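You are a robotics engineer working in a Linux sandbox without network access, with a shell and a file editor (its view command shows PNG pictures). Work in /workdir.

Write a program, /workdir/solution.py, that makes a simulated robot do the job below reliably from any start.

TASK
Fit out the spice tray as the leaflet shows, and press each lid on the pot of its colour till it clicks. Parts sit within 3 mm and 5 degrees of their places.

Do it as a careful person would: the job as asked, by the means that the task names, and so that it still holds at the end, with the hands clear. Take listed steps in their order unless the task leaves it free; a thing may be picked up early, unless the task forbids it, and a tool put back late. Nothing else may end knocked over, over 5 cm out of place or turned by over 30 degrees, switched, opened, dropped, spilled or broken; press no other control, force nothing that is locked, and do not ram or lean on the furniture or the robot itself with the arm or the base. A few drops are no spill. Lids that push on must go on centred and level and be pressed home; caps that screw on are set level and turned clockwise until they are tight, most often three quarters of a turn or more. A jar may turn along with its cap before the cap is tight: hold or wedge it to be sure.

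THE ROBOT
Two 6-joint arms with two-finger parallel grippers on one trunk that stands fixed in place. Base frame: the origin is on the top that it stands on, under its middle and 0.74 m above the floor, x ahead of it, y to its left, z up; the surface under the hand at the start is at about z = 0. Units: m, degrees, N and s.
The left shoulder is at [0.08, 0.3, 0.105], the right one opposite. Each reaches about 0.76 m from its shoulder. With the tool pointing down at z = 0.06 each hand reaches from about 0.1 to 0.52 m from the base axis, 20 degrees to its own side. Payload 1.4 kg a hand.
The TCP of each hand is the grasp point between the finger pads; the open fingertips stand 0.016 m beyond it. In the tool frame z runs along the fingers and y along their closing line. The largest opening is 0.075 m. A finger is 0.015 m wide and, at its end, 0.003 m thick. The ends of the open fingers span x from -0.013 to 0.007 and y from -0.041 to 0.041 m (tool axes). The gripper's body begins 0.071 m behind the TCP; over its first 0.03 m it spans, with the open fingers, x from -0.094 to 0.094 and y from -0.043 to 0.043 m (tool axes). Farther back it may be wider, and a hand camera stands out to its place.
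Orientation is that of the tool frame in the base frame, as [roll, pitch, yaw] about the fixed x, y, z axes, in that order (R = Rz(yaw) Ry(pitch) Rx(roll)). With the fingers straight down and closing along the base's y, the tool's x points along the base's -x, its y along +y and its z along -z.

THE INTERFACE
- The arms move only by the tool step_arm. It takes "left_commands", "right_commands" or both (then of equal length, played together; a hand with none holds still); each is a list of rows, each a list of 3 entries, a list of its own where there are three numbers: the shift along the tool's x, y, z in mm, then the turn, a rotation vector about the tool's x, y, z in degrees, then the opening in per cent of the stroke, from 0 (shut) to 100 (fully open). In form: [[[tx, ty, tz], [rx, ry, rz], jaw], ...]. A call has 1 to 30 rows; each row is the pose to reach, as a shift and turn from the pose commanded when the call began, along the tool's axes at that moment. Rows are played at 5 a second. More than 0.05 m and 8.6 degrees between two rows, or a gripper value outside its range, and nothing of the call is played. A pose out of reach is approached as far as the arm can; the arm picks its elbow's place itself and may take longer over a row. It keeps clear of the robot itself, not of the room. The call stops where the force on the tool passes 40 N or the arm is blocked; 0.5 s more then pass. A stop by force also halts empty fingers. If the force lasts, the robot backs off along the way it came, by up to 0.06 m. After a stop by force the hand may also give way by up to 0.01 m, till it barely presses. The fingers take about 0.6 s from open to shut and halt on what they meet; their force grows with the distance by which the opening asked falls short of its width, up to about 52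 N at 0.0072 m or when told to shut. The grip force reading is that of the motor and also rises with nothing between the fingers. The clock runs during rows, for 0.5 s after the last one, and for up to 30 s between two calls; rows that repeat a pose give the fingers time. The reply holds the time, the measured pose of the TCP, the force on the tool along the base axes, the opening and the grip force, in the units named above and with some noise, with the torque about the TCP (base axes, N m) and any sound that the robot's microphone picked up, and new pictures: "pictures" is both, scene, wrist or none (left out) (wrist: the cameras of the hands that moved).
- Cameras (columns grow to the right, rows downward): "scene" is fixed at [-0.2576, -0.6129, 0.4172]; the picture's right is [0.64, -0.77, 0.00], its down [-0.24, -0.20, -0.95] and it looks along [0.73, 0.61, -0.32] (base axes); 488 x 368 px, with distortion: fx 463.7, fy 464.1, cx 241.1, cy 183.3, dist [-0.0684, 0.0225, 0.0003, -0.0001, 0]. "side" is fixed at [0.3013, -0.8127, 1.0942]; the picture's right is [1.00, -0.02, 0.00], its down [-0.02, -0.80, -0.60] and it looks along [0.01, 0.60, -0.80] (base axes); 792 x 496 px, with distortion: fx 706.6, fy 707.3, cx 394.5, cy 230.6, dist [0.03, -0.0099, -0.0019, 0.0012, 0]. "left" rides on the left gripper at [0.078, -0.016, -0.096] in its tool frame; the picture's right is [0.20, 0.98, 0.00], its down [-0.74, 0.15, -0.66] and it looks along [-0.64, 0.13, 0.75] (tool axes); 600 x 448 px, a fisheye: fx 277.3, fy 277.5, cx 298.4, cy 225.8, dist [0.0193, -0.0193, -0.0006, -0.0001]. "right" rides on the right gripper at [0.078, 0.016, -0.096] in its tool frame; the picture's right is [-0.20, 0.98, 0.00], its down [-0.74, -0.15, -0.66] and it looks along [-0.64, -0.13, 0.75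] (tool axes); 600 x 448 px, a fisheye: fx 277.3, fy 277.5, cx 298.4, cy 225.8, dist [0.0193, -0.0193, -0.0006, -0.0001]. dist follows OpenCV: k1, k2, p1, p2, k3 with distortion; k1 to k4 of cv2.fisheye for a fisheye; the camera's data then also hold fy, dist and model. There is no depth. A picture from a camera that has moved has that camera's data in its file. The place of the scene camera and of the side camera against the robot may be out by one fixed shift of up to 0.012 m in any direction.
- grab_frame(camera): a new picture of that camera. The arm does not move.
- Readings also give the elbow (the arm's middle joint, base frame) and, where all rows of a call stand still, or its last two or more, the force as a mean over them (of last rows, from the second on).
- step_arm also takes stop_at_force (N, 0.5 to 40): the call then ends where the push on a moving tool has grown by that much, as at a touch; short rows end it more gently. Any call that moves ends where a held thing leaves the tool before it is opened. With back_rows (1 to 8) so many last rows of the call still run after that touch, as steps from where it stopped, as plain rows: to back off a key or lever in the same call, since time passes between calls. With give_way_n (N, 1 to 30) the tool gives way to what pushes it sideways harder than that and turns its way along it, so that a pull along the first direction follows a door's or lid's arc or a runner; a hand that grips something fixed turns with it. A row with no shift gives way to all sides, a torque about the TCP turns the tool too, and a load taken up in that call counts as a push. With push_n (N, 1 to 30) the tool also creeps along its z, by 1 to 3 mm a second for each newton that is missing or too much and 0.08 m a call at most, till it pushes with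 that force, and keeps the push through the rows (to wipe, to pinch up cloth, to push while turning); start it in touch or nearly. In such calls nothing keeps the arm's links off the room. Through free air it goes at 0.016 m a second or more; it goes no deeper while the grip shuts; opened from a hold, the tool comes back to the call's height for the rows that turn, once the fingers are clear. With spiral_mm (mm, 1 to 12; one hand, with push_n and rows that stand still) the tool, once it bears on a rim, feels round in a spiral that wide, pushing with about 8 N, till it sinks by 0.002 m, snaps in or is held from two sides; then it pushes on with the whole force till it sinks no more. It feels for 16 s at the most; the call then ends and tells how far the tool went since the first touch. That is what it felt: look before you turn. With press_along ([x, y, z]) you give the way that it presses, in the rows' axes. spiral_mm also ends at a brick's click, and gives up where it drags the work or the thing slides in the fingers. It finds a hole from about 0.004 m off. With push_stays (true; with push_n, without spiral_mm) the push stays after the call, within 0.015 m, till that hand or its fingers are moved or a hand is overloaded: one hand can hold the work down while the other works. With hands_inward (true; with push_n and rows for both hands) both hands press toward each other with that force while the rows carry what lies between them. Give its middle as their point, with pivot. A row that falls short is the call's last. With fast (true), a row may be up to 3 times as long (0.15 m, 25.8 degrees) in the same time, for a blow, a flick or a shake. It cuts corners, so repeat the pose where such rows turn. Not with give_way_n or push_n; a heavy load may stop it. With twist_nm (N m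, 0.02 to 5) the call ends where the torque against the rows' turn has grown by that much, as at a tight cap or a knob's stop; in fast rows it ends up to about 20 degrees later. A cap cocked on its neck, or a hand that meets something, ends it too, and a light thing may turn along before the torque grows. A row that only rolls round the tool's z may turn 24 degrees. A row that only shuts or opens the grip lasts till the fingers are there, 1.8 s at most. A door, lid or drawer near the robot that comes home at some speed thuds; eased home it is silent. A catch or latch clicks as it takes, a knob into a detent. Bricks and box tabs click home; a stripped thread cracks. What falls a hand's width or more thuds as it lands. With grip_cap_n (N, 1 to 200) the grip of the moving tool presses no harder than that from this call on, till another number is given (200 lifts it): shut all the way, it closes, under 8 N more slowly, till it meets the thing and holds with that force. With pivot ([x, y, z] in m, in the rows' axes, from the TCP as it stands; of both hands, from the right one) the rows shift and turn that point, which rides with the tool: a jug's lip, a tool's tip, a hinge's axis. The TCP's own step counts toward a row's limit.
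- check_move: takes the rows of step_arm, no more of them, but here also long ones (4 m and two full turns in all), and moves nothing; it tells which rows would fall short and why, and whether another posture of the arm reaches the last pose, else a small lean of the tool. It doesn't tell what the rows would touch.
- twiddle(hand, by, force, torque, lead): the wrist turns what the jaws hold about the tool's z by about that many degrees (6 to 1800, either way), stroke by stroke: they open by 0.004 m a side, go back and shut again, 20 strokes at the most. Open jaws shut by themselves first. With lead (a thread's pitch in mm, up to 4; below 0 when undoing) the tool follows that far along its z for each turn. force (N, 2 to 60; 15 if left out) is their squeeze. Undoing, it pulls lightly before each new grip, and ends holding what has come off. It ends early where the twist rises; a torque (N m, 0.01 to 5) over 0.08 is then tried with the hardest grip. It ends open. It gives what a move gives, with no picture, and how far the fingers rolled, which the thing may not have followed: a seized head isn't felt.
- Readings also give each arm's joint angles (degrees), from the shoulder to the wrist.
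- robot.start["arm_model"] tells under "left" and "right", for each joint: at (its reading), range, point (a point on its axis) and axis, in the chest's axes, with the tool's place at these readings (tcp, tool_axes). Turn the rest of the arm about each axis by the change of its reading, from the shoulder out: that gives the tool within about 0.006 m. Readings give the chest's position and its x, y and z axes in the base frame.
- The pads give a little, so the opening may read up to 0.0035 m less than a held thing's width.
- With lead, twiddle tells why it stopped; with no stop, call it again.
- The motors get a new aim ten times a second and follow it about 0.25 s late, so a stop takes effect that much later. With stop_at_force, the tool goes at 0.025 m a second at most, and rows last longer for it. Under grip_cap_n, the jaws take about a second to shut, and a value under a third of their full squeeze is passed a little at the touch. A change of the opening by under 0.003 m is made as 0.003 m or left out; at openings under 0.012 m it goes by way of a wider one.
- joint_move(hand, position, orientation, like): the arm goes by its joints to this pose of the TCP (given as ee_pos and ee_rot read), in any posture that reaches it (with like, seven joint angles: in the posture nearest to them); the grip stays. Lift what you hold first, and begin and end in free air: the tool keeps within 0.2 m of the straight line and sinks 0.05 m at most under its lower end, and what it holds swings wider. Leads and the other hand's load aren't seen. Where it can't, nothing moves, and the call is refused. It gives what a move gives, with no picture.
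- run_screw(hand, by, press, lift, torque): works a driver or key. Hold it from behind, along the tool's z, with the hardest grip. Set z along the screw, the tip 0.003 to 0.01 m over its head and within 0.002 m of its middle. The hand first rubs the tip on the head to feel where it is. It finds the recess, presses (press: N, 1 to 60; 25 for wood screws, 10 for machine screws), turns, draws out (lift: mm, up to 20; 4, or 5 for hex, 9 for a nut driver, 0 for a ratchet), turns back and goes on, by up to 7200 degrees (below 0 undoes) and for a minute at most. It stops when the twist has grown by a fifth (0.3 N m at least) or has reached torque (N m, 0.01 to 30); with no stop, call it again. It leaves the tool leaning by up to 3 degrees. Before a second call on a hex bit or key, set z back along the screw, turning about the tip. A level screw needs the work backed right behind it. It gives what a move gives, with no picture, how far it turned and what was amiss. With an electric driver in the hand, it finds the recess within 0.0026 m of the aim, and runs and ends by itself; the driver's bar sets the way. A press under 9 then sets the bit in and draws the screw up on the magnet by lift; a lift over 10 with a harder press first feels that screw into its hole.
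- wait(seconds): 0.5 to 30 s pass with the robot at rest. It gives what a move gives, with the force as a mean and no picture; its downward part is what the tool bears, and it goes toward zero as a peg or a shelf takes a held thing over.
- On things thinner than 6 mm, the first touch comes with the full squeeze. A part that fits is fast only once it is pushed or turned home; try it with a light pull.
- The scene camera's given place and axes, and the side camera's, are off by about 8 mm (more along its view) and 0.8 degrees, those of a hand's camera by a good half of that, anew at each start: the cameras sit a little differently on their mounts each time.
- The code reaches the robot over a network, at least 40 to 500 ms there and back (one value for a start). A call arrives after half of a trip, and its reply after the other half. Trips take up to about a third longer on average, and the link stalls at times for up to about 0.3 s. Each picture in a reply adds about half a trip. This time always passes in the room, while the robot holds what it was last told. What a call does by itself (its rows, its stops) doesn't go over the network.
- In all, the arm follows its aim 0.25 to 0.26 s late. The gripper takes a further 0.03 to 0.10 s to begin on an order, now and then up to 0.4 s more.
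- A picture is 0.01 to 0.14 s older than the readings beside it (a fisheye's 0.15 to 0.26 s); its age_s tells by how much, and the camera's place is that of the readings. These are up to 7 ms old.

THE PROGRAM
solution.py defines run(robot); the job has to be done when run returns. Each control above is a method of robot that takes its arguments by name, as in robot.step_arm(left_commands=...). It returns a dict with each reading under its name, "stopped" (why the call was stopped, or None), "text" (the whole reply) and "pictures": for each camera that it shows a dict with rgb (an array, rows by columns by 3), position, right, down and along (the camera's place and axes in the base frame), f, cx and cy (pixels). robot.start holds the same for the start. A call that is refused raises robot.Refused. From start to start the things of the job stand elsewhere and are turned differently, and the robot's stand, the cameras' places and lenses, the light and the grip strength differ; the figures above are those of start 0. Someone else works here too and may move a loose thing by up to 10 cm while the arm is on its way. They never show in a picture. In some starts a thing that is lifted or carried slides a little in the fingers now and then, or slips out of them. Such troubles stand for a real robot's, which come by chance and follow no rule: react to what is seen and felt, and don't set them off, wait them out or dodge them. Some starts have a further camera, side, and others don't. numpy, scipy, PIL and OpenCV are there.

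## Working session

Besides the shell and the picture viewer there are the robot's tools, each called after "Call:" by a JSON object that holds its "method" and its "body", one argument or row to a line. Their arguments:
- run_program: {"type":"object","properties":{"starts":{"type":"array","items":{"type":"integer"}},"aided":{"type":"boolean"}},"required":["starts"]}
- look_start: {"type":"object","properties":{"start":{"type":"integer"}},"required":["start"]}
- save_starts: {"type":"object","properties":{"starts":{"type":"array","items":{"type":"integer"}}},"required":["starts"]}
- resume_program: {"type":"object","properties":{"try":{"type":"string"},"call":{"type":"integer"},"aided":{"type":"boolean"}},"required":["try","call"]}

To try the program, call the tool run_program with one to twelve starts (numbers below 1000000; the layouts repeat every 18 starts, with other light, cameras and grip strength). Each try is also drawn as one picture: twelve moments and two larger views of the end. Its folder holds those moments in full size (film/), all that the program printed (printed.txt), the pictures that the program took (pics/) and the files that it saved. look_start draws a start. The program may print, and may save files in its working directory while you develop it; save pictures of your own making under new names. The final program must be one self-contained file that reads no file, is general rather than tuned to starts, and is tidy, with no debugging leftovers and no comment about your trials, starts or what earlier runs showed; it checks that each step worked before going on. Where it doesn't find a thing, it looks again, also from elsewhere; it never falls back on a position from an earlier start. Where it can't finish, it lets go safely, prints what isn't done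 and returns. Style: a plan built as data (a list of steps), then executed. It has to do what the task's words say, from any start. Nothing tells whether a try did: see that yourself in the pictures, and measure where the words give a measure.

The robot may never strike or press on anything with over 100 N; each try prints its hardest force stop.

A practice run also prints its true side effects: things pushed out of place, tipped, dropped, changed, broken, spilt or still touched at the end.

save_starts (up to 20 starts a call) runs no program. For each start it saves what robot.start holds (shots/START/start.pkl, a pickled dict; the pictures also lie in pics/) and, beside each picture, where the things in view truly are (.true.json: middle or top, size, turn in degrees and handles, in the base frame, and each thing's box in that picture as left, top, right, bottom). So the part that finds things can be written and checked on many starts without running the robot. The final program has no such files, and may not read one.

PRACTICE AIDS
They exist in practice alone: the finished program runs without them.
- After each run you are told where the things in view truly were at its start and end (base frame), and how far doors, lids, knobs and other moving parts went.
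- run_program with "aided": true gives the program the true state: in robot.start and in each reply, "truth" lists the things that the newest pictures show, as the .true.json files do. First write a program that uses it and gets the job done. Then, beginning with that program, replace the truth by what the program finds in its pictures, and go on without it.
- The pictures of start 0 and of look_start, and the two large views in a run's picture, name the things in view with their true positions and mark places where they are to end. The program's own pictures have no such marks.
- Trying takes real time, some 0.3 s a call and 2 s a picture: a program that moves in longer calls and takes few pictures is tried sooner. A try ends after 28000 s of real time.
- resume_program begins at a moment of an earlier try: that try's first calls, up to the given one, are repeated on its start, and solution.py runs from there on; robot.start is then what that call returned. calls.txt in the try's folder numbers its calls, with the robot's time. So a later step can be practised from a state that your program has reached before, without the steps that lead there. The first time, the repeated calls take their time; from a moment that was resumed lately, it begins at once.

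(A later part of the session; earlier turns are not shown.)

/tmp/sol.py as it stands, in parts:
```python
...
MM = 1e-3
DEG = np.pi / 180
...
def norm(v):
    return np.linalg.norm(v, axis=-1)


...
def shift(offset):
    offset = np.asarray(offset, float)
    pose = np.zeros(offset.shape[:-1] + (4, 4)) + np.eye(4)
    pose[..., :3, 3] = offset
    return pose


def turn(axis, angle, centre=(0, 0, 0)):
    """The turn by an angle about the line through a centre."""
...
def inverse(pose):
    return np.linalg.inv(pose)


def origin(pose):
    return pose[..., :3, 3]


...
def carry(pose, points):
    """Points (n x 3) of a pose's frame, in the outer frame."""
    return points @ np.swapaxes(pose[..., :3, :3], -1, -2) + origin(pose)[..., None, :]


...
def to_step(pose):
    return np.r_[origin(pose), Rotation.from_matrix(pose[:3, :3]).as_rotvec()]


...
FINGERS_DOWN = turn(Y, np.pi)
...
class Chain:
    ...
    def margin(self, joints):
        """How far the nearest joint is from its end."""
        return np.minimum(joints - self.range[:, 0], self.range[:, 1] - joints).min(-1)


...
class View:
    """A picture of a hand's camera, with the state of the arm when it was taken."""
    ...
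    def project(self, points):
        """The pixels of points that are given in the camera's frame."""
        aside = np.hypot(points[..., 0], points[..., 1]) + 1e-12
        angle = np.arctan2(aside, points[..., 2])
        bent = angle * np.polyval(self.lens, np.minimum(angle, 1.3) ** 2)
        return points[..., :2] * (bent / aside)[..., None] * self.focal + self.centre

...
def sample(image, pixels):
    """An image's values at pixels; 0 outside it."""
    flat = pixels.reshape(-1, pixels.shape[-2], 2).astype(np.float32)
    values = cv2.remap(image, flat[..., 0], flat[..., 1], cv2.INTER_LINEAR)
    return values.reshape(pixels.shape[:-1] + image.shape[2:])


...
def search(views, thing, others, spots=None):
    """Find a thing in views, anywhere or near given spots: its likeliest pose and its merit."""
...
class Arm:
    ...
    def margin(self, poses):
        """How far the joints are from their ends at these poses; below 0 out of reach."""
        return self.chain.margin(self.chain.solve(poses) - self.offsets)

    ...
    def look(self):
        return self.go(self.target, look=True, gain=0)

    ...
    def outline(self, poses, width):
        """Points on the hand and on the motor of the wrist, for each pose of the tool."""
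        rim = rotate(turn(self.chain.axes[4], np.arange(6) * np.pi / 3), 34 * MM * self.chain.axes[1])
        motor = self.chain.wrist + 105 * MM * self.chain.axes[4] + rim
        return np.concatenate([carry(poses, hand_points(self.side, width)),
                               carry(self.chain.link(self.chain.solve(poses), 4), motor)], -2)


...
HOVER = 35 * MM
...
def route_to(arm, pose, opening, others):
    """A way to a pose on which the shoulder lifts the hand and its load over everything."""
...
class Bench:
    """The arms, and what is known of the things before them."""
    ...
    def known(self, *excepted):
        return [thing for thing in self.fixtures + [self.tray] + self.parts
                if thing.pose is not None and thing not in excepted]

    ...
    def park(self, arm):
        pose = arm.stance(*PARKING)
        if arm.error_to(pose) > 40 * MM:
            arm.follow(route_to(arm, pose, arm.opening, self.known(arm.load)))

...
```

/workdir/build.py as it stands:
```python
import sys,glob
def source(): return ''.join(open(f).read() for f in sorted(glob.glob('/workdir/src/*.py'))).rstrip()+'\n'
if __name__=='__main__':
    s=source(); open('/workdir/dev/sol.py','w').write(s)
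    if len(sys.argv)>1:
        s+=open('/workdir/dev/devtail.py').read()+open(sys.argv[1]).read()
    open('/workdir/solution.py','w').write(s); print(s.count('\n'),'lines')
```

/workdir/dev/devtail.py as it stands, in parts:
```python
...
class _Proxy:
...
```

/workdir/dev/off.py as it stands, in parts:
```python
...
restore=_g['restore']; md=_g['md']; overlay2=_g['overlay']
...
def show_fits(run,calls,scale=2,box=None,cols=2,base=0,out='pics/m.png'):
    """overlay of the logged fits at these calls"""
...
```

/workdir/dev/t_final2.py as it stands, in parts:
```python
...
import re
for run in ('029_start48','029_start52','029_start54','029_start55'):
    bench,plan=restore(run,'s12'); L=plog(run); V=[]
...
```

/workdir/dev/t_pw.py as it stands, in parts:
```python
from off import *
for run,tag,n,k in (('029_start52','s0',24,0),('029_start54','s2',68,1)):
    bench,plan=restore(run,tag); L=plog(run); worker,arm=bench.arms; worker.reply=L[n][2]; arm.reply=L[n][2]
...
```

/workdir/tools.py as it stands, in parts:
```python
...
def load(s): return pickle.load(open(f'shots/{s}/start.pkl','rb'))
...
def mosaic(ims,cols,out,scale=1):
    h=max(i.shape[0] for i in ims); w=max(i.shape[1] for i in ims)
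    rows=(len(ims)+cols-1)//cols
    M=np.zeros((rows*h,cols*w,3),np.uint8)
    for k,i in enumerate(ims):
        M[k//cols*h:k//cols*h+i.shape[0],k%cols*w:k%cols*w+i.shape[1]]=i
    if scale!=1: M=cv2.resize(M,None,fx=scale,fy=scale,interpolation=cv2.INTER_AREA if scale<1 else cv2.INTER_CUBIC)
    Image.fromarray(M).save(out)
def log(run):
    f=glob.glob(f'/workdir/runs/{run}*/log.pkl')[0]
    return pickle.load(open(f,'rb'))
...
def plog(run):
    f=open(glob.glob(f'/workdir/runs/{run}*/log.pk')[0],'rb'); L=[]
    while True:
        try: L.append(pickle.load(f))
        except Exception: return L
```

```bash
cd /workdir; cat > /tmp/a.py <<'E'
import sys; sys.path.insert(0,'/workdir/dev')
from off import *
L=plog('030_start67')
ims=[]
def g(a): return (255*(a/255.)**.7).astype(np.uint8)
for i,k in ((0,'side'),(0,'scene'),(168,'right'),(176,'right'),(194,'right'),(1,'right')):
    p=L[i][2]['pictures']
    if k in p: ims.append(cv2.resize(g(p[k]['rgb']),(600,448)))
    else: print(i,k,list(p))
mosaic(ims,3,'pics/m.png')
E
python /tmp/a.py; cat shots/13/pics/000_scene.true.json | python -c "
import json,sys
d=json.load(sys.stdin)
for t in (d if isinstance(d,list) else d.get('things',d)): print(t)" | cut -c1-200
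```

```text
1 right []
{'name': 'spice tray', 'centre': [0.313, -0.003, 0.018], 'size': [0.182, 0.126, 0.036], 'yaw': -87.0, 'tilt': 0, 'foot_top_z': [0.0, 0.036], 'box': [173, 226, 223, 258]}
{'name': 'long divider', 'centre': [0.396, 0.255, 0.032], 'size': [0.171, 0.004, 0.028], 'yaw': -90.0, 'tilt': 0, 'foot_top_z': [0.018, 0.046], 'box': [155, 210, 191, 226]}
{'name': 'short divider', 'centre': [0.353, 0.255, 0.032], 'size': [0.115, 0.004, 0.028], 'yaw': -90.0, 'tilt': 0, 'foot_top_z': [0.018, 0.046], 'box': [150, 213, 175, 227]}
{'name': 'short divider', 'centre': [0.439, 0.255, 0.032], 'size': [0.115, 0.004, 0.028], 'yaw': -90.0, 'tilt': 0, 'foot_top_z': [0.018, 0.046], 'box': [170, 208, 194, 222]}
{'name': 'red spice pot', 'centre': [0.202, -0.274, 0.029], 'size': [0.044, 0.044, 0.042], 'yaw': 100.0, 'tilt': 33, 'foot_top_z': [-0.003, 0.06], 'box': [256, 256, 278, 283]}
{'name': 'yellow spice pot', 'centre': [0.371, -0.409, 0.022], 'size': [0.044, 0.044, 0.042], 'yaw': 180.0, 'tilt': 90, 'foot_top_z': [-0.002, 0.046], 'box': [343, 254, 367, 276]}
{'name': 'green spice pot', 'centre': [0.165, -0.2, 0.022], 'size': [0.044, 0.044, 0.042], 'yaw': -85.0, 'tilt': 90, 'foot_top_z': [-0.003, 0.047]}
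{'name': 'blue spice pot', 'centre': [0.482, -0.331, 0.022], 'size': [0.044, 0.044, 0.042], 'yaw': -94.0, 'tilt': 90, 'foot_top_z': [-0.007, 0.051], 'box': [336, 238, 358, 257]}
{'name': 'orange spice pot', 'centre': [0.283, -0.203, 0.039], 'size': [0.044, 0.044, 0.042], 'yaw': 31.0, 'tilt': 0, 'foot_top_z': [0.018, 0.06], 'box': [262, 239, 271, 258]}
{'name': 'black spice pot', 'centre': [0.4, -0.245, 0.039], 'size': [0.044, 0.044, 0.042], 'yaw': -72.0, 'tilt': 0, 'foot_top_z': [0.018, 0.06], 'box': [294, 233, 311, 253]}
{'name': 'red pot lid', 'centre': [0.339, 0.148, 0.03], 'size': [0.044, 0.044, 0.023], 'yaw': 5.0, 'tilt': 0, 'foot_top_z': [0.018, 0.041], 'box': [174, 223, 189, 232]}
{'name': 'yellow pot lid', 'centre': [0.291, 0.261, 0.03], 'size': [0.044, 0.044, 0.023], 'yaw': 119.0, 'tilt': 0, 'foot_top_z': [0.018, 0.041], 'box': [139, 220, 153, 229]}
{'name': 'green pot lid', 'centre': [0.441, 0.123, 0.021], 'size': [0.044, 0.044, 0.023], 'yaw': 134.0, 'tilt': 58, 'foot_top_z': [-0.01, 0.052], 'box': [204, 218, 216, 228]}
{'name': 'blue pot lid', 'centre': [0.316, 0.359, 0.03], 'size': [0.044, 0.044, 0.023], 'yaw': 141.0, 'tilt': 0, 'foot_top_z': [0.018, 0.041], 'box': [126, 214, 140, 223]}
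{'name': 'orange pot lid', 'centre': [0.386, 0.386, 0.022], 'size': [0.044, 0.044, 0.023], 'yaw': -171.0, 'tilt': 58, 'foot_top_z': [-0.008, 0.051], 'box': [139, 211, 151, 218]}
{'name': 'black pot lid', 'centre': [0.182, 0.238, 0.03], 'size': [0.044, 0.044, 0.023], 'yaw': -83.0, 'tilt': 0, 'foot_top_z': [0.018, 0.041], 'box': [120, 228, 129, 235]}
```

View /workdir/pics/m.png

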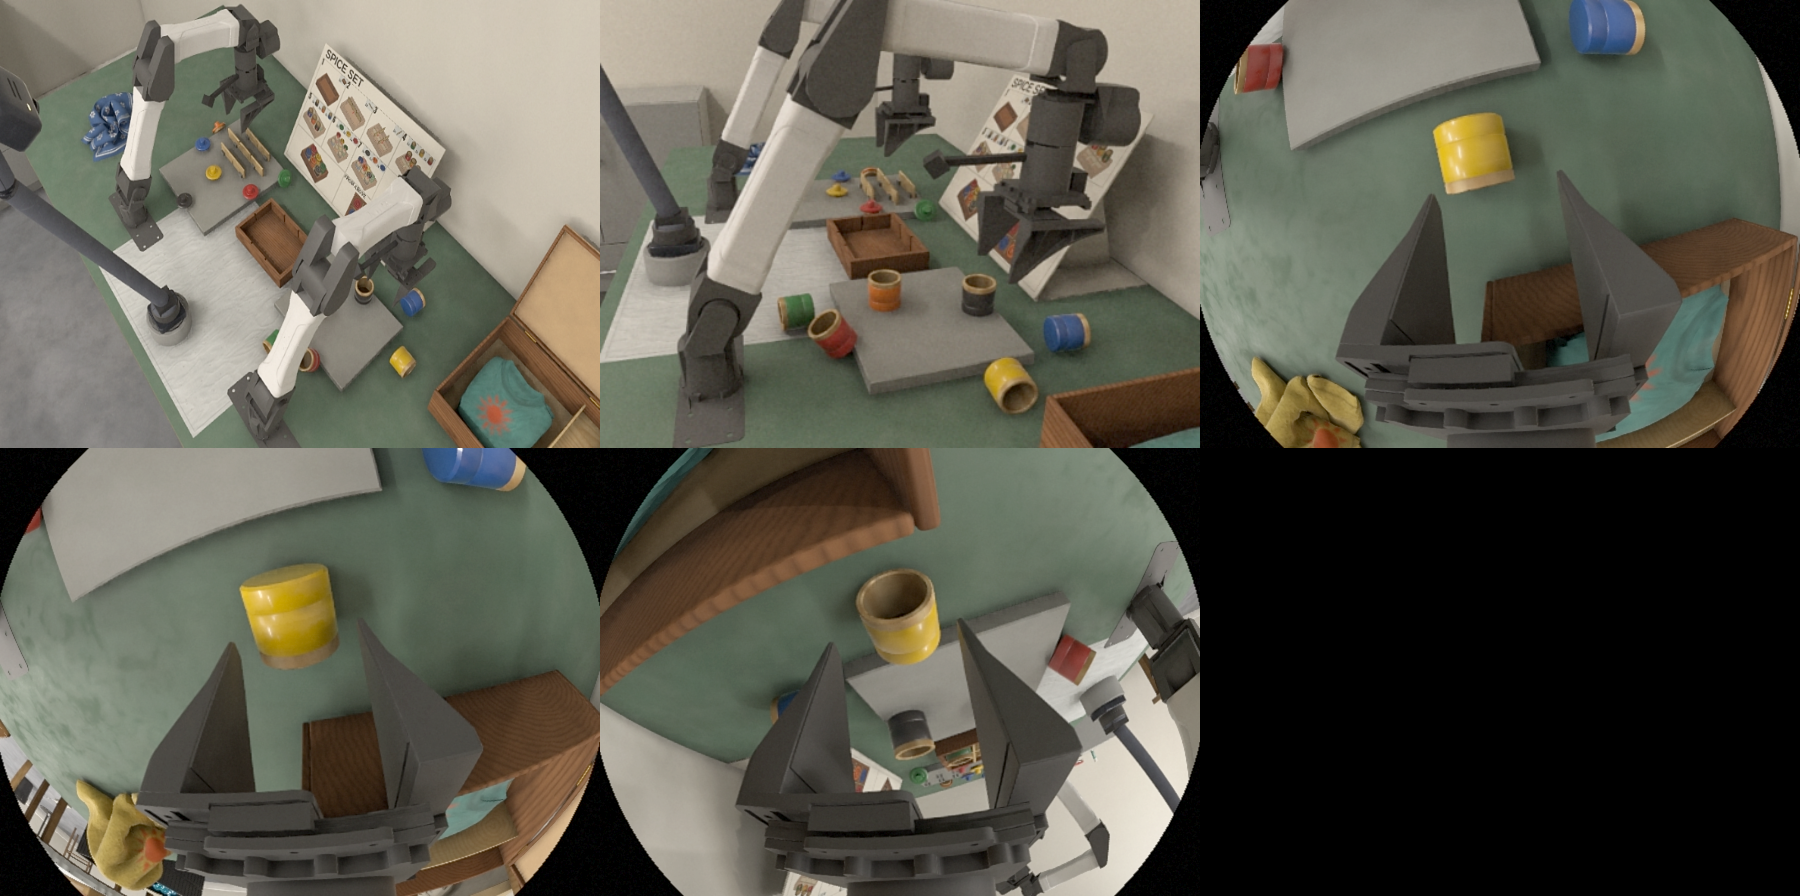

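```bash
cd /workdir; ls runs | tr '\n' ' '; cat > /tmp/a.py <<'E'
import sys; sys.path.insert(0,'/workdir/dev')
from off import *
ims=[]
def g(a): return (255*(a/255.)**.7).astype(np.uint8)
for run in ['030_start67','030_start56','030_start69','030_start71','029_start48','029_start52','029_start54','029_start55','026_start42','026_start43','026_start44','026_start45']:
    f=open(glob.glob(f'/workdir/runs/{run}*/log.pk')[0],'rb')
    for i in range(4):
        n,kw,r=pickle.load(f)
        if i and 'right' in (r.get('pictures') or {}):
            im=g(r['pictures']['right']['rgb']); cv2.putText(im,run,(5,18),0,.6,(255,255,0),2); ims.append(cv2.resize(im,(450,336))); break
mosaic(ims,4,'pics/m.png')
E
python /tmp/a.py
```

```text
002_start13 003_start0 004_start0 005_start0 006_start0 007_start20 007_start21 007_start22 007_start23 007_start24 007_start26 007_start30 007_start31 007_start32 007_start33 007_start34 007_start35 008_start0 009_start0 010_start0 011_start0 012_start0 013_start0 014_start0 015_start0 016_start0 017_start0 018_start0 019_start0 020_start0 021_start0 022_start0 023_start0 024_start0 025_start36 025_start38 025_start40 025_start41 026_start42 026_start43 026_start44 026_start45 026_start46 026_start47 027_start46 028_start46 029_start48 029_start52 029_start54 029_start55 030_start56 030_start67 030_start69 030_start71 
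```

View /workdir/pics/m.png

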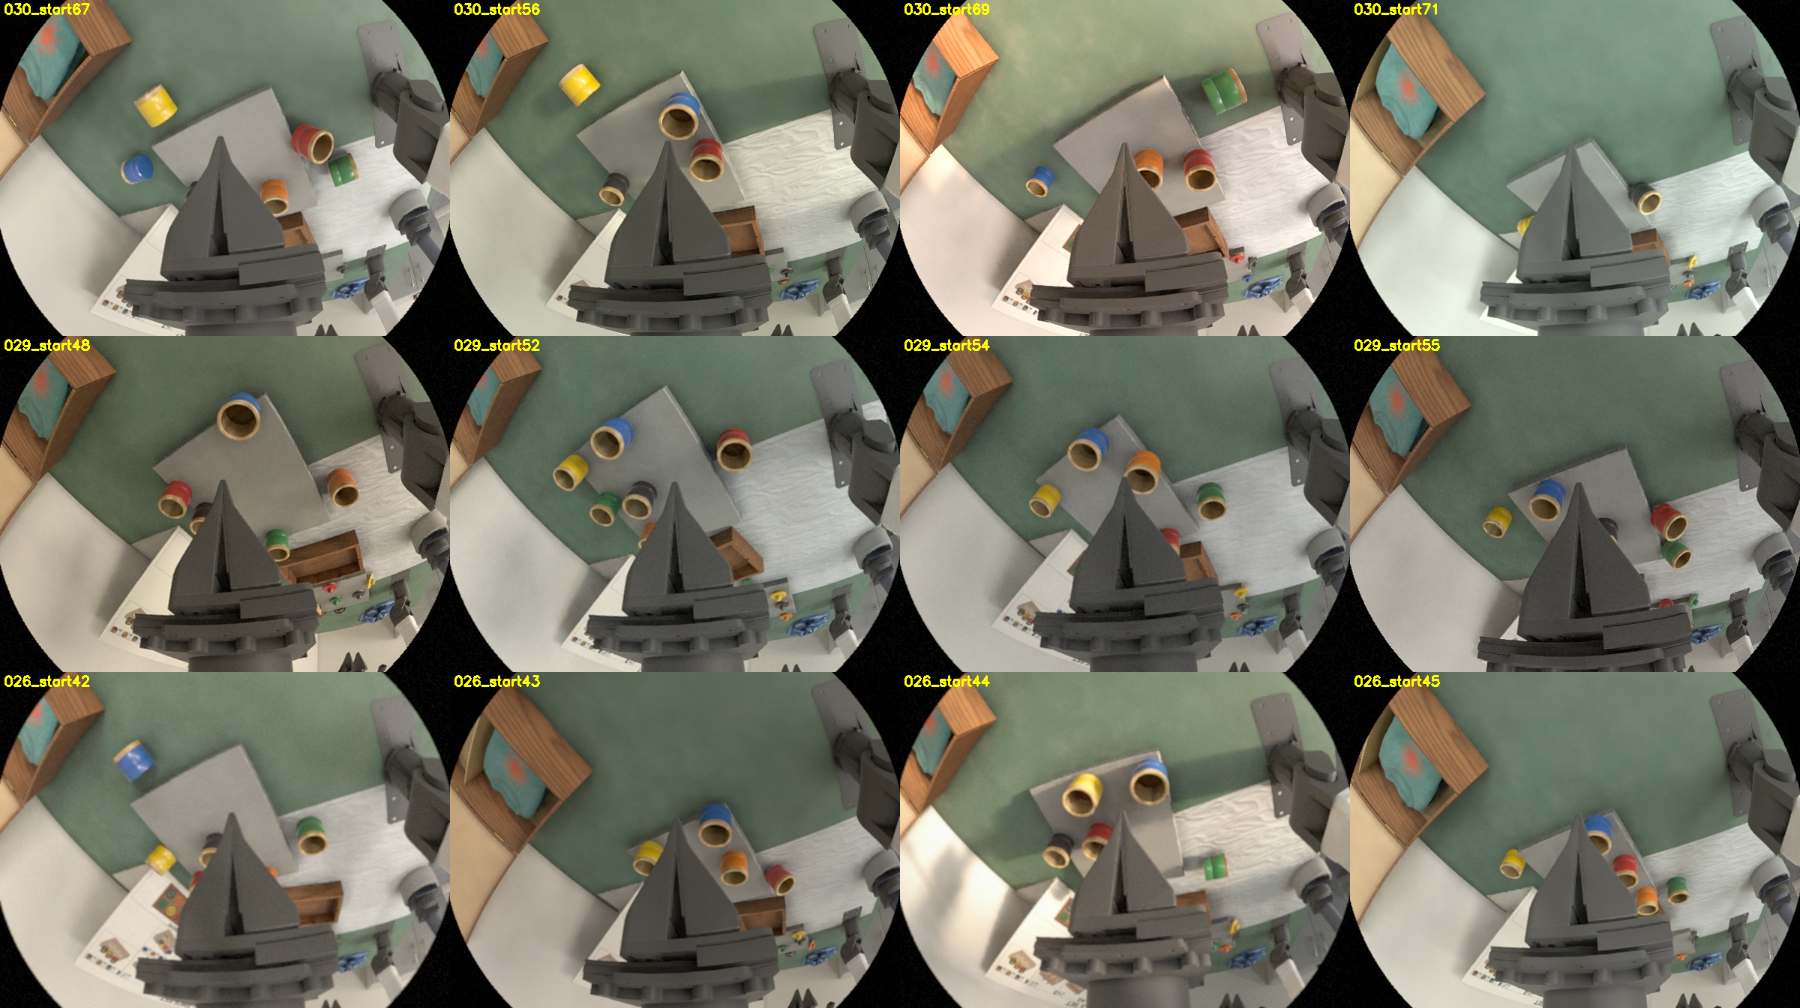

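```bash
cd /workdir; cat > /tmp/a.py <<'E'
import sys; sys.path.insert(0,'/workdir/dev')
from off import *
def survey_views(run):
    bench,_=restore(run,'s0'); f=open(glob.glob(f'/workdir/runs/{run}*/log.pk')[0],'rb'); n0=int(glob.glob(f'/workdir/runs/{run}*/ck_s0_*')[0].split('_')[-1][:-3]); V=[]
    for i in range(n0+1):
        n,kw,r=pickle.load(f)
        for a in bench.arms:
            if i and a.side in (r.get('pictures') or {}): a.reply=r; V.append(View(a,r['pictures'][a.side]))
    return bench,V
ims=[]
xs=np.arange(0.1,0.7,0.001); ys=np.arange(-0.25,-0.75,-0.001)
for run in ['030_start67','030_start71','029_start55']:
    bench,V=survey_views(run); v=V[0]
    for z in (0,0.09):
        P=np.stack(np.meshgrid(xs,ys,[z]),-1)[:,:,0]
        im=sample(v.image,v.project(carry(inverse(v.pose),P))); im=(255*(np.clip(im,0,255)/255)**.7).astype(np.uint8).copy()
        for k in range(0,600,50): cv2.line(im,(k,0),(k,500),(255,255,255),1) if k%100==0 else None; cv2.putText(im,str(100+k),(k,12),0,.4,(255,255,0),1)
        for k in range(0,500,50): cv2.line(im,(0,k),(600,k),(255,255,255),1) if k%100==50 else None; cv2.putText(im,str(-250-k),(0,k+12),0,.4,(255,255,0),1)
        ims.append(im)
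    print(run,[ (origin(f.pose)*1000).round() for f in bench.fixtures if f.kind=='board'])
mosaic([ims[i] for i in (0,2,4,1,3,5)],3,'pics/m.png')
E
python /tmp/a.py
```

```text
030_start67 [array([ 313., -247.,    0.]), array([313., 254.,  -0.])]
030_start71 [array([ 396., -200.,   -1.]), array([378., 297.,   0.])]
029_start55 [array([353., 263.,   1.]), array([ 344., -230.,    0.])]
```

View /workdir/pics/m.png

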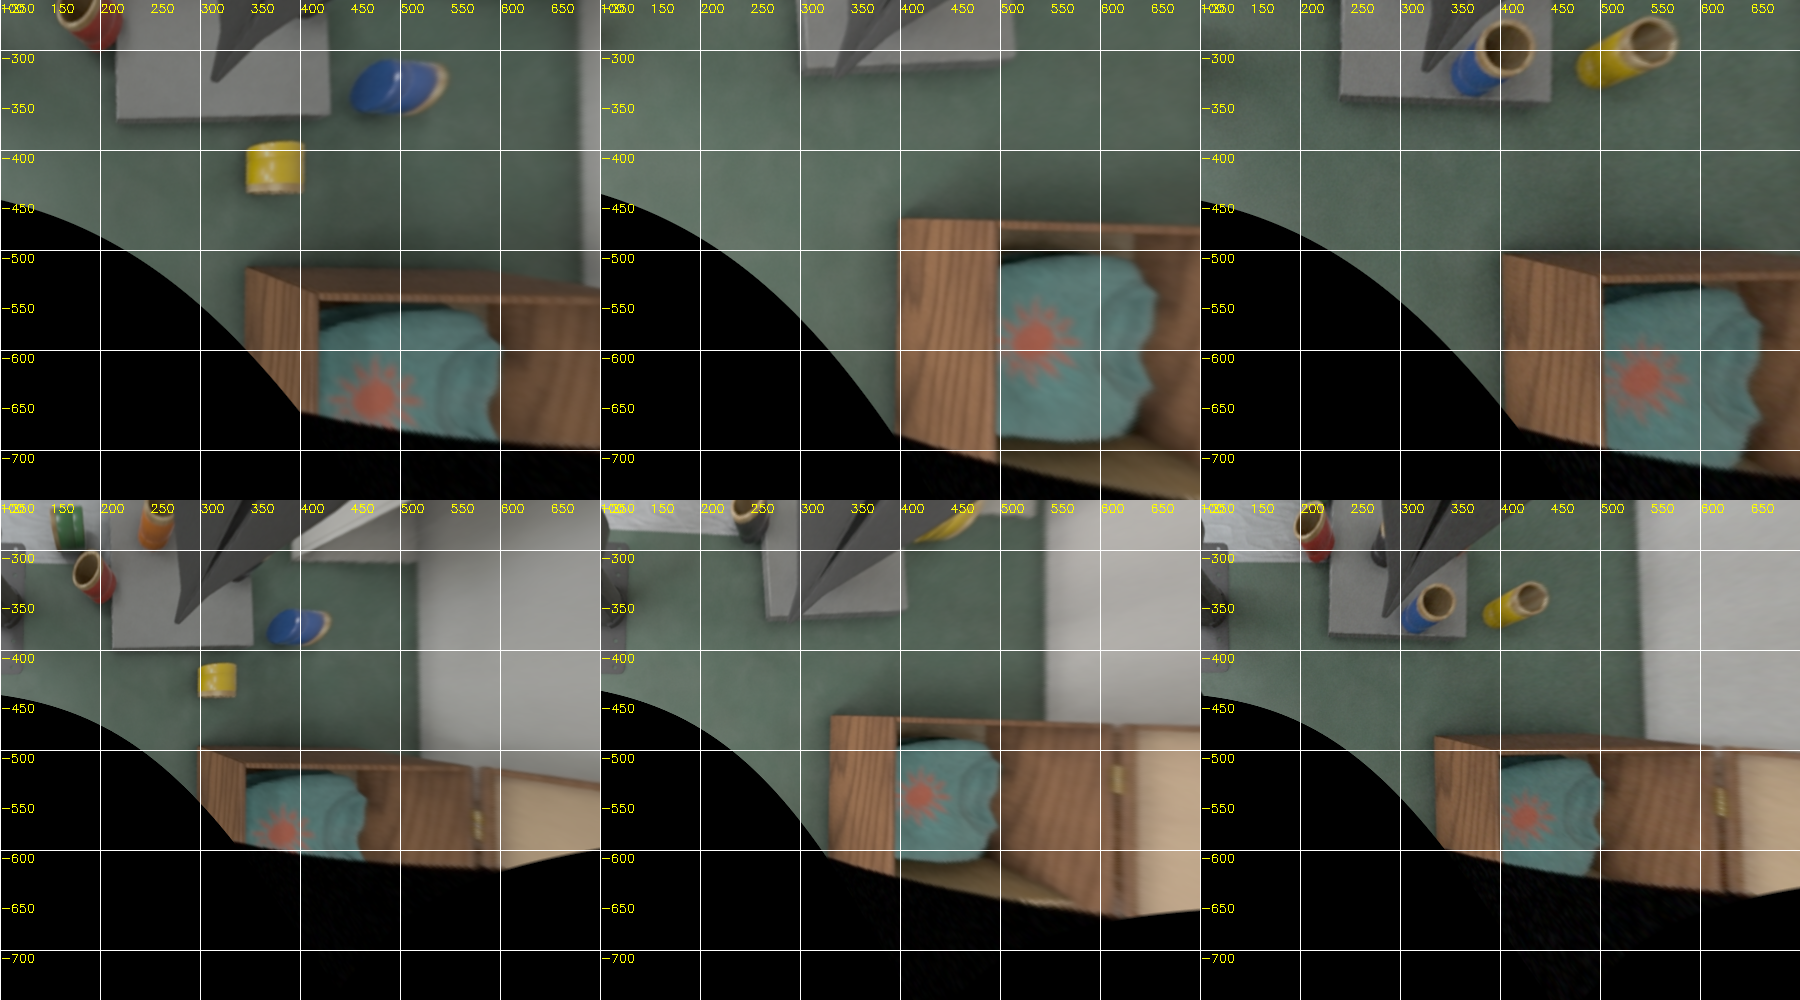

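```bash
cd /workdir; for r in 030_start71 030_start69 030_start67; do echo == $r; grep -B4 "SETBACK" runs/$r/dev.txt | grep -v "tray tray\|measure\|^--\|checkpoint\|MISS\|placed" | cut -c1-130 | sed 's/np.float64//; s/ moved//' | awk '!s[$0]++' | (if [ $r = 030_start67 ]; then tail -8; else cat; fi); done
```

```text
== 030_start71
[152 t358] plan yellow pot None
[152 t358] detour yellow pot ('left', (8.1), 0.044, 0.06)
[153 t365] confirm yellow pot l [ 3.2 -4.7 -0.2  1.2  0.6  0.4] z 23.1 tilt 90.8 [0.6  0.47]
[154 t368] confirm yellow pot l [-0.1  0.  -0.1  0.3  0.2  0. ] z 22.8 tilt 90.5 [0.62 0.45]
[155 t370] SETBACK the hand does not get to the yellow pot
[173 t413] find yellow pot [157. -15.  25.] tilt 2 [0.53]
[173 t413] plan yellow pot ('left', (0.7))
[175 t427] confirm yellow pot l [ 3.6 -5.2 -1.9 -1.5 -1.6  0.1] z 2.4 tilt 0.6 [0.58 0.3 ]
[176 t430] confirm yellow pot l [ 0.3 -1.4 -0.2  3.9 -0.6  0.1] z 2.2 tilt 3.6 [0.54 0.29]
[176 t430] SETBACK the yellow pot is not where it was
[184 t453] find yellow pot [157. -15.  25.] tilt 1 [0.54]
[184 t453] plan yellow pot ('left', (0.7))
[186 t467] confirm yellow pot l [ 1.7 -5.6 -2.2  0.5 -0.4  0.1] z 2.3 tilt 0.4 [0.63 0.27]
[186 t467] SETBACK the yellow pot is not where it was
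[236 t582] plan black pot None
[236 t582] detour black pot ('right', (30.6), 0.044, 0.06)
[237 t587] confirm black pot r [-1.7 -3.6 -0.   0.1  0.1  0.1] z 24.9 tilt 89.9 [0.14 0.01]
[237 t587] SETBACK the black pot is not where it was
[244 t605] find black pot [ 252. -156.   32.] tilt 29 [0.37]
[244 t605] plan black pot ('right', (0.7))
[246 t615] confirm black pot r [ 2.9  9.1  0.3 -2.   1.7 -0.3] z 12.9 tilt 26.1 [0.09 0.  ]
[246 t615] SETBACK the black pot is not where it was
[271 t666] plan orange pot None
[271 t666] detour orange pot ('left', (3.4), 0.044, 0.06)
[273 t676] confirm orange pot l [-0.5 -1.9  1.1 -0.7 -0.  -0.1] z 23.7 tilt 90.3 [0.65 0.  ]
[273 t676] SETBACK the orange pot is not where it was
[281 t698] find orange pot [491. -18.  22.] tilt 89 [0.73]
[281 t698] plan orange pot None
[281 t698] detour orange pot ('left', (7.1), 0.044, 0.06)
[283 t708] confirm orange pot l [ 1.8  0.9  0.8 -0.3 -0.  -0.5] z 23.1 tilt 89.8 [0.72 0.03]
[283 t708] SETBACK the orange pot is not where it was
[291 t729] plan orange pot None
[291 t729] detour orange pot ('left', (7.8), 0.044, 0.06)
[293 t739] confirm orange pot l [ 1.5  1.5  1.1 -0.2 -7.5  0.2] z 23.2 tilt 90.2 [0.66 0.31]
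[294 t743] confirm orange pot l [-1.3 -1.2  1.2  0.1  0.  -0.6] z 24.3 tilt 90.1 [0.65 0.09]
[294 t743] SETBACK the orange pot is not where it was
== 030_start69
[105 t0] plan green pot None
[105 t0] detour green pot ('right', (29.3), 0.044, 0.06)
[107 t269] confirm green pot r [-4.3  2.1  0.4 -0.  -0.5  2.8] z 22.7 tilt 89.9 [0.72 0.57]
[108 t271] confirm green pot r [ 0.1  0.7  0.  -8.5  0.3  0.5] z 22.6 tilt 89.5 [0.62 0.45]
[116 t280] SETBACK the hand does not get to the green pot
[120 t285] plan green pot None
[120 t285] detour green pot ('right', (36.9), 0.044, 0.06)
[121 t287] confirm green pot r [ 0.2 -1.  -0.5  0.  -0.7 -0.5] z 22.4 tilt 90.2 [0.69 0.53]
[122 t289] confirm green pot r [  0.4   0.6  -0.5 -29.8  -0.1   0.7] z 21.8 tilt 89.8 [0.61 0.45]
[130 t298] SETBACK the hand does not get to the green pot
[134 t304] plan green pot None
[134 t304] detour green pot ('right', (45.4), 0.044, 0.06)
[135 t305] confirm green pot r [-1.3 -0.5  1.3 19.7  1.  -0.8] z 22.9 tilt 89.2 [0.63 0.47]
[136 t309] confirm green pot r [  1.4   0.8  -1.3 -17.4  -0.8   0.6] z 21.7 tilt 89.7 [0.63 0.45]
[144 t318] SETBACK the hand does not get to the green pot
[420 t824] find black lid [216. 193.  20.] tilt 45 [0.43]
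[420 t824] plan black lid ('right', (2.9))
[422 t836] confirm black lid r [ 2.8  1.1  4.5 -0.1 -0.3 -0.1] z 16.8 tilt 45.7 [0.91 0.71]
[423 t838] confirm black lid r [ 0.5 -0.9  0.2  0.4  2.7  0.3] z 16.6 tilt 43.0 [0.76 0.6 ]
[429 t844] SETBACK the hand does not get to the black lid
[433 t849] plan black lid ('right', (3.1))
[434 t851] confirm black lid r [-2.6  1.2  0.8 -0.2 -1.7 -0.1] z 17.7 tilt 44.7 [0.82 0.62]
[435 t852] confirm black lid r [-0.5  0.3  0.8 -0.7  0.3 -0.5] z 18.5 tilt 44.5 [0.79 0.62]
[436 t853] SETBACK the hand does not get to the black lid
[440 t858] plan black lid ('right', (3.6))
[441 t860] confirm black lid r [ 0.3  0.1 -0.5 -0.5  0.1 -0.3] z 18.0 tilt 44.4 [0.85 0.69]
[442 t861] confirm black lid r [ 0.5  0.4 -0.1 -0.5  0.2 -0.3] z 17.9 tilt 44.2 [0.75 0.64]
[443 t862] SETBACK row 1 steps farther than a row can; nothing
[447 t867] plan black lid ('right', (3.6))
[448 t869] confirm black lid r [ 0.2 -0.6 -0.   1.3 -0.8  0.8] z 18.0 tilt 45.0 [0.79 0.69]
[449 t870] confirm black lid r [-0.   0.4  0.2 -1.1  0.3 -0.7] z 18.1 tilt 44.7 [0.73 0.63]
[450 t871] SETBACK row 1 steps farther than a row can; nothing
[477 t932] find orange lid [405. 309.  29.] tilt 2 [0.59]
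[477 t932] plan orange lid ('left', (1.9))
[478 t935] confirm orange lid l [ 2.6 -5.7  0.1  0.  -0.  -0. ] z 18.1 tilt 1.6 [0.08 0.  ]
[478 t935] SETBACK the orange lid is not where it was
== 030_start67
[187 t411] confirm yellow pot r [ 0.4 -1.4  1.3 -0.2  0.  -0.4] z 23.0 tilt 88.5 [0.81 0.66]
[188 t412] confirm yellow pot r [ 0.6  0.6 -0.2 -0.2  0.   0.1] z 22.7 tilt 88.3 [0.7  0.51]
[189 t414] SETBACK the hand does not get to the yellow pot
[281 t612] find blue pot [165.   1.  27.] tilt 90 [0.66]
[281 t612] plan blue pot ('left', (7.9))
[282 t617] confirm blue pot l [ 0.6 -0.7 -0.7 -0.3 -0.1  0.6] z 26.0 tilt 90.2 [0.87 0.12]
[283 t618] confirm blue pot l [-0.9 -0.4  0.3 -0.  -0.  -0.5] z 26.3 tilt 90.2 [0.76 0.  ]
[283 t618] SETBACK the blue pot is not where it was
```

```bash
cd /workdir; cat > /tmp/a.py <<'E'
import sys; sys.path.insert(0,'/workdir/dev')
from off import *
import off
ims=[]
off.mosaic=lambda a,c,o: ims.extend(a)
show_fits('030_start71',[153,176,237,246,273,294],scale=1)
show_fits('030_start67',[121,222,283],scale=1)
show_fits('030_start69',[108,423,442],scale=1)
mosaic([cv2.resize(i,(480,358),interpolation=cv2.INTER_AREA) for i in ims],4,'pics/m.png')
E
python /tmp/a.py
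```

```text
(no output)
```

View /workdir/pics/m.png

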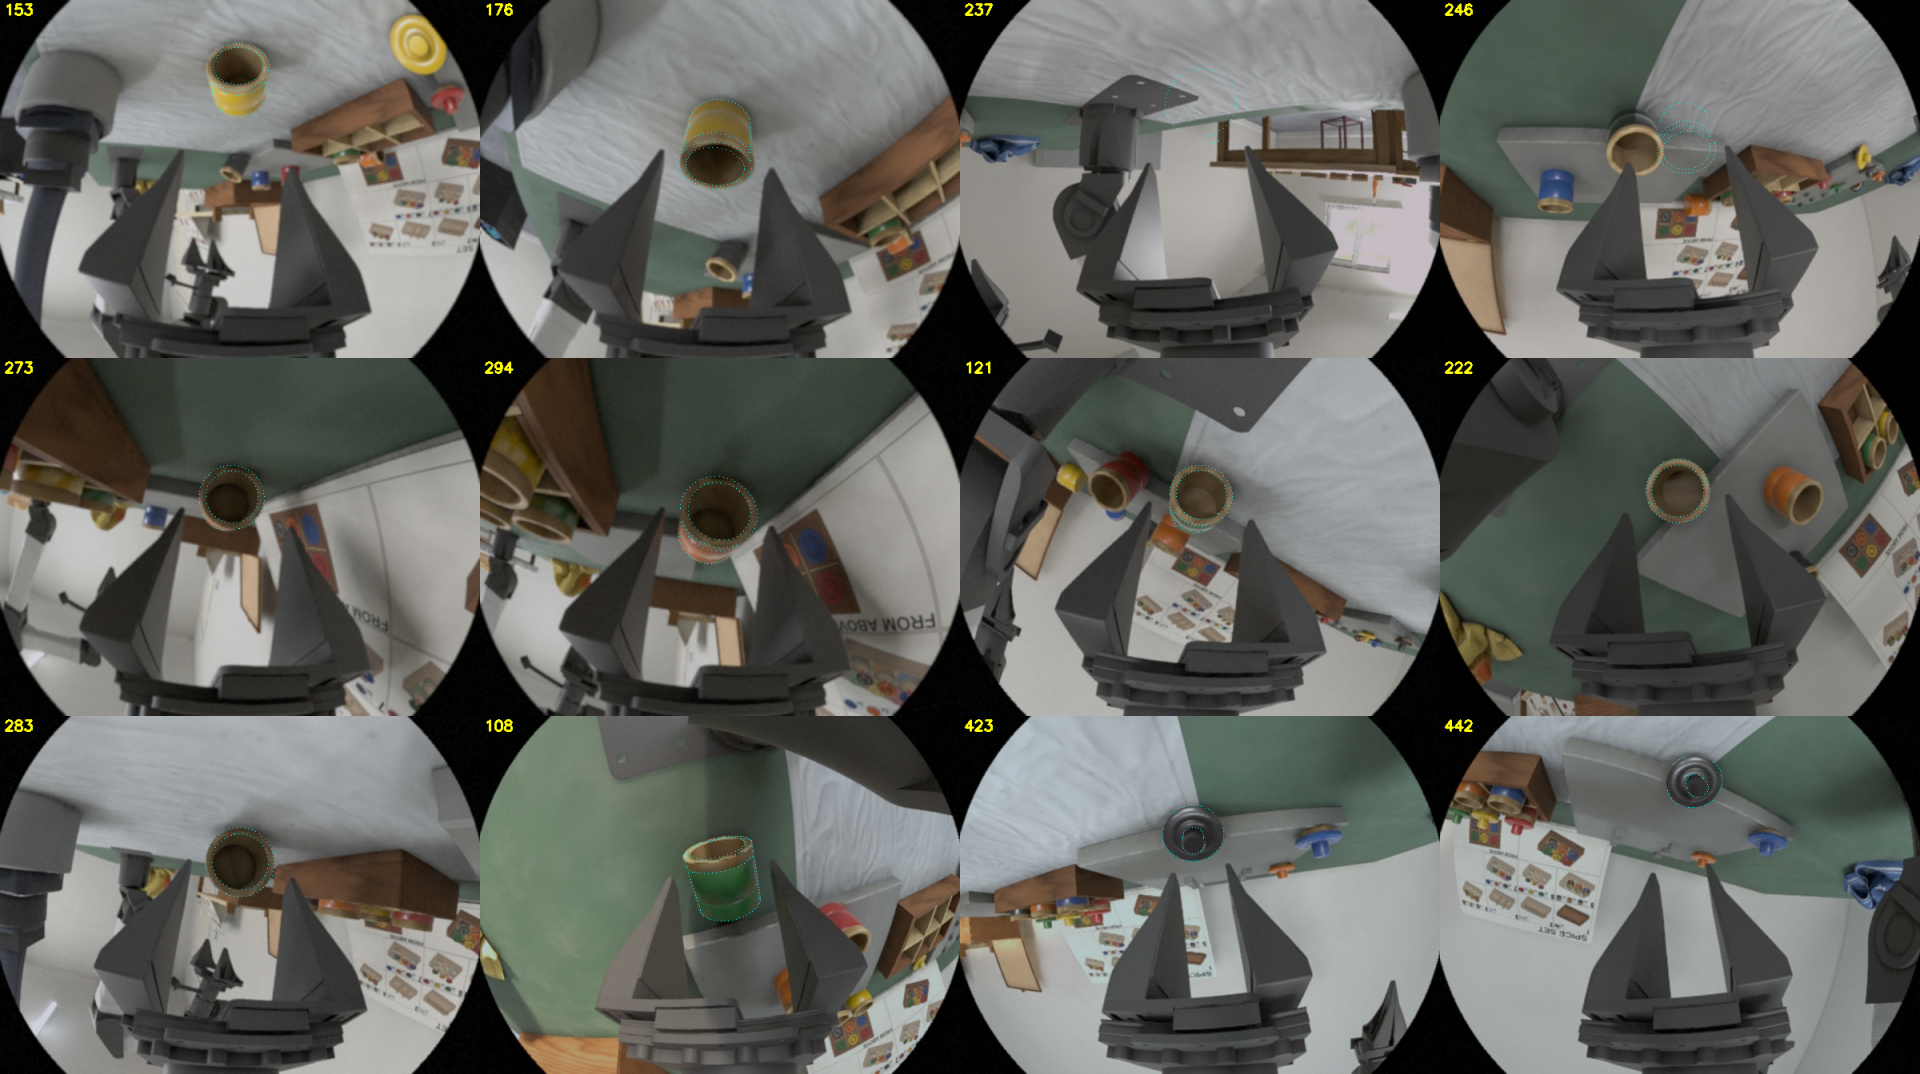

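```bash
cd /workdir; grep -h "black pot" runs/030_start71/dev.txt | head -12 | cut -c1-120; python - <<'E'
import json
for t in json.load(open('/workdir/shots/17/pics/000_scene.true.json')):
    if 'spice pot' in t['name']: print(t['name'],t['centre'],t['tilt'])
E
cat > /tmp/a.py <<'E'
import sys,re; sys.path.insert(0,'/workdir/dev')
from off import *
def show(run,side,calls):
    L=plog(run); bench,_=restore(run,'s0'); arm=[a for a in bench.arms if a.side==side][0]
    for i in calls:
        n,kw,r=L[i]; arm.reply=r; c=kw[side+'_commands']
        t=r['text']; extra=[l for l in t.split('\n') if not re.match(r'(clock|left_|right_|chest|.* joints allow)',l)]
        print(i,len(c),np.array(c[-1][0]).round(0),np.array(c[-1][1]).round(0),(np.array(r[side+'_ee_pos'])*1000).round(),r[side+'_contact_force'],r[side+'_joint angles'],'m%.0f'%(arm.margin(arm.pose)/DEG),' '.join(extra)[:230])
show('030_start71','left',[153,154,155])
show('030_start69','right',[108,109,110,116,423,424,425,429,435,436,442])
E
python /tmp/a.py
```

```text
[16 t50] stock black pot [ 58. 191.  25.] tilt 90 [0.63]
[236 t582] plan black pot None
[236 t582] detour black pot ('right', np.float64(30.6), 0.044, 0.06)
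[237 t587] confirm black pot r moved [-1.7 -3.6 -0.   0.1  0.1  0.1] z 24.9 tilt 89.9 [0.14 0.01]
[237 t587] SETBACK the black pot is not where it was
[244 t605] find black pot [ 252. -156.   32.] tilt 29 [0.37]
[244 t605] plan black pot ('right', np.float64(0.7))
[246 t615] confirm black pot r moved [ 2.9  9.1  0.3 -2.   1.7 -0.3] z 12.9 tilt 26.1 [0.09 0.  ]
[246 t615] SETBACK the black pot is not where it was
[253 t631] find black pot [ 273. -187.   31.] tilt 31 [0.64]
[253 t631] plan black pot ('right', np.float64(0.7))
[254 t637] confirm black pot r moved [ 1.   0.6 -1.  -0.5 -0.1 -0.2] z 12.2 tilt 31.5 [0.87 0.61]
153 14 [ -0. -25.  43.] [-17. -10. -61.] [138. 107. 103.] [0.6, 1.3, 0.3] [79.0, -39.3, 0.0, 140.4, 43.8, 102.7, -4.5] m35 left hand out of reach, approached as far as the arm can: row 9 (row 9: the arm would meet the robot's body; short by 0.003 m and 4.0 degrees)
154 4 [ 27. -11.  59.] [ -2.  10. -10.] [138. 107. 103.] [1.3, 0.1, -0.3] [79.0, -39.3, 0.0, 140.4, 43.8, 102.7, -4.5] m35 left hand out of reach, approached as far as the arm can: row 1 (row 1: the arm would meet the robot's body; short by 0.034 m and 7.0 degrees)
155 9 [ 29. -10.  73.] [ -2.  10. -10.] [138. 107. 103.] [0.0, 0.0, -0.1] [79.0, -39.3, 0.0, 140.4, 43.8, 102.7, -4.5] m35 left hand out of reach, approached as far as the arm can: row 1 (row 1: the arm would meet the robot's body; short by 0.009 m and 2.0 degrees)
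108 3 [ 6.  1. 19.] [ 1.  0. -3.] [ 168. -348.   47.] [1.0, -0.1, -0.3] [-23.9, -11.0, 0.0, 135.5, 67.4, 83.1, -28.6] m21 
109 3 [ 2. -0. 17.] [ 0.  0. -1.] [ 168. -348.   47.] [0.0, -0.1, 0.0] [-23.9, -11.0, 0.0, 135.5, 67.4, 83.1, -28.6] m21 right hand out of reach, approached as far as the arm can: row 1 (row 1: the arm would meet the robot's body; short by 0.009 m and 0.0 degrees)
110 1 [ 2. -0. 17.] [ 0.  0. -1.] [ 168. -348.   47.] [0.1, 0.2, -0.8] [-23.9, -11.0, 0.0, 135.5, 67.4, 83.1, -28.6] m21 right hand out of reach, approached as far as the arm can: row 1 (row 1: the arm would meet the robot's body; short by 0.018 m and 1.0 degrees)
116 1 [ 2. -0. 17.] [ 0.  0. -1.] [ 168. -348.   47.] [-0.3, 0.0, 0.2] [-23.8, -11.0, 0.0, 135.5, 67.4, 83.1, -28.6] m21 right hand out of reach, approached as far as the arm can: row 1 (row 1: the arm would meet the robot's body; short by 0.018 m and 1.0 degrees)
423 4 [26. -2. 44.] [ 3.  0. -3.] [183. 201.  68.] [0.4, -2.8, -1.0] [85.5, 53.2, 0.0, 44.1, 73.4, 133.4, 78.1] m14 right hand out of reach, approached as far as the arm can: row 2 (row 2: the arm would meet the other arm; short by 0.018 m and 1.0 degrees)
424 5 [ 9. -4. 31.] [ 1.  3. -1.] [189. 203.  58.] [-0.2, 2.4, 2.6] [84.2, 53.2, 0.0, 45.9, 70.5, 131.2, 75.9] m18 right hand out of reach, approached as far as the arm can: row 3 (row 3: the arm would meet the robot's body; short by 0.006 m and 1.0 degrees)
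425 1 [ 6. -4. 19.] [ 1.  1. -1.] [189. 203.  58.] [-1.1, 1.0, 2.4] [84.2, 53.2, 0.0, 45.9, 70.5, 131.2, 75.9] m18 right hand out of reach, approached as far as the arm can: row 1 (row 1: the arm would meet the robot's body; short by 0.022 m and 2.0 degrees)
429 1 [ 6. -4. 19.] [ 1.  1. -1.] [189. 203.  58.] [-0.8, 1.7, 3.6] [84.2, 53.2, 0.0, 45.9, 70.5, 131.2, 75.9] m18 right hand out of reach, approached as far as the arm can: row 1 (row 1: the arm would meet the robot's body; short by 0.021 m and 2.0 degrees)
435 6 [48. 11. 50.] [  2.  -1. -27.] [180. 199. 116.] [0.0, 0.9, 0.9] [87.1, 48.2, 0.0, 44.6, 68.6, 134.8, 46.9] m19 right hand out of reach, approached as far as the arm can: row 1 (row 1: the arm would meet the other arm; short by 0.016 m and 6.0 degrees)
436 13 [45. 10. 63.] [  2.  -1. -26.] [180. 199. 116.] [0.0, 0.7, 0.7] [87.1, 48.2, 0.0, 44.6, 68.6, 134.8, 46.9] m19 right hand out of reach, approached as far as the arm can: row 1 (row 1: the arm would meet the other arm; short by 0.006 m and 2.0 degrees)
442 17 [29. 15. 49.] [ -22.   -3. -105.] [180. 194. 114.] [-0.4, -0.2, -0.7] [87.1, 47.9, 0.0, 45.6, 67.8, 133.6, 38.5] m20 right hand out of reach, approached as far as the arm can: row 1 (row 1: the arm would meet the other arm; short by 0.004 m and 7.0 degrees)Traceback (most recent call last):
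  File "<stdin>", line 3, in <module>
TypeError: string indices must be integers, not 'str'
```

```bash
cd /workdir; grep -h "confirm" runs/02[5-9]*/dev.txt runs/030*/dev.txt | python -c "
import sys,re
for l in sys.stdin:
    m=re.search(r'confirm (.*?) [lr] moved .*tilt (\S+) \[(\S+)\s+(\S+)\s*\]',l)
    if m:
        s,me=float(m[3]),float(m[4])
        if me<=0.3 and s>0.25: print(m[1],m[2],s,me,end=' | ')
"
```

```text
long divider 0.5 0.62 0.29 | long divider 0.5 0.65 0.29 | long divider 0.2 0.62 0.3 | long divider 0.9 0.83 0.28 | long divider 1.2 0.87 0.3 | short divider 1.1 0.81 0.28 | black lid 24.7 0.34 0.26 | black lid 14.6 0.48 0.28 | black lid 16.9 0.42 0.2 | black lid 22.6 0.4 0.2 | black lid 28.1 0.38 0.16 | black lid 1.4 0.26 0.1 | short divider 0.8 0.73 0.27 | long divider 0.3 0.86 0.29 | red lid 1.2 0.71 0.23 | red lid 11.1 0.75 0.28 | green lid 4.7 0.49 0.3 | green lid 6.4 0.5 0.28 | green lid 1.0 0.66 0.28 | green lid 1.1 0.54 0.3 | green lid 6.9 0.48 0.3 | green pot 87.2 0.64 0.28 | green pot 87.3 0.76 0.0 | yellow pot 87.8 0.65 0.3 | red pot 27.8 0.92 0.0 | red pot 29.4 0.87 0.0 | blue pot 90.2 0.87 0.12 | blue pot 90.2 0.76 0.0 | blue pot 90.3 0.78 0.29 | blue pot 90.4 0.79 0.0 | green pot 89.0 0.88 0.04 | green pot 89.1 0.8 0.0 | yellow pot 0.6 0.58 0.3 | yellow pot 3.6 0.54 0.29 | yellow pot 0.4 0.63 0.27 | orange pot 90.3 0.65 0.0 | orange pot 89.8 0.72 0.03 | orange pot 90.1 0.65 0.09 | 
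```

```bash
cd /workdir; cp -r src src_bak7; cat > dev/x_chk.py <<'E'
def run(robot):
    robot=_Proxy(robot)
    bench=Bench(robot,[])
    for a in bench.arms: bench.park(a)
    rnd=np.random.default_rng(1); out=[]
    posts=np.array([0*Z]+[a.chain.base for a in bench.arms])
    for arm in bench.arms:
        arm.look(); n=0
        while n<220:
            p=np.array([rnd.uniform(0.08,0.3),rnd.uniform(-0.42,0.42),rnd.uniform(0.02,0.07)])
            pose=shift(p)@turn(Z,rnd.uniform(-np.pi,np.pi))@turn(Y,rnd.uniform(0,62)*DEG)@turn(Z,rnd.uniform(-np.pi,np.pi))@FINGERS_DOWN
            if arm.margin(pose)<3*DEG: continue
            pts=arm.outline(pose,0.06)
            if pts[:,2].min()<0.002: continue
            d=(norm((pts[:,None]-posts)*[1,1,0])+np.maximum(pts[:,None,2]-0.11,0)).min()
            if not 0.055<d<0.125: continue
            route=route_to(arm,pose@shift(-HOVER*Z),0.06,bench.known())
            poses=np.r_[route[2::3],route[-1:],[pose]]
            steps=[to_step(q) for q in inverse(arm.aim)@poses]
            try: r=robot.check_move(**{arm.side+'_commands':[[(s[:3]/MM).tolist(),(s[3:]/DEG).tolist(),80] for s in steps]})
            except robot.Refused as e: r={'text':'REFUSED '+str(e)}
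            out.append((arm.side,pose,len(steps),{k:v for k,v in r.items() if k!='pictures'})); n+=1
    _pickle.dump(out,open('chk.pk','wb'))
    print(out[0][3])
E
python build.py dev/x_chk.py
```

```text
2139 lines
```

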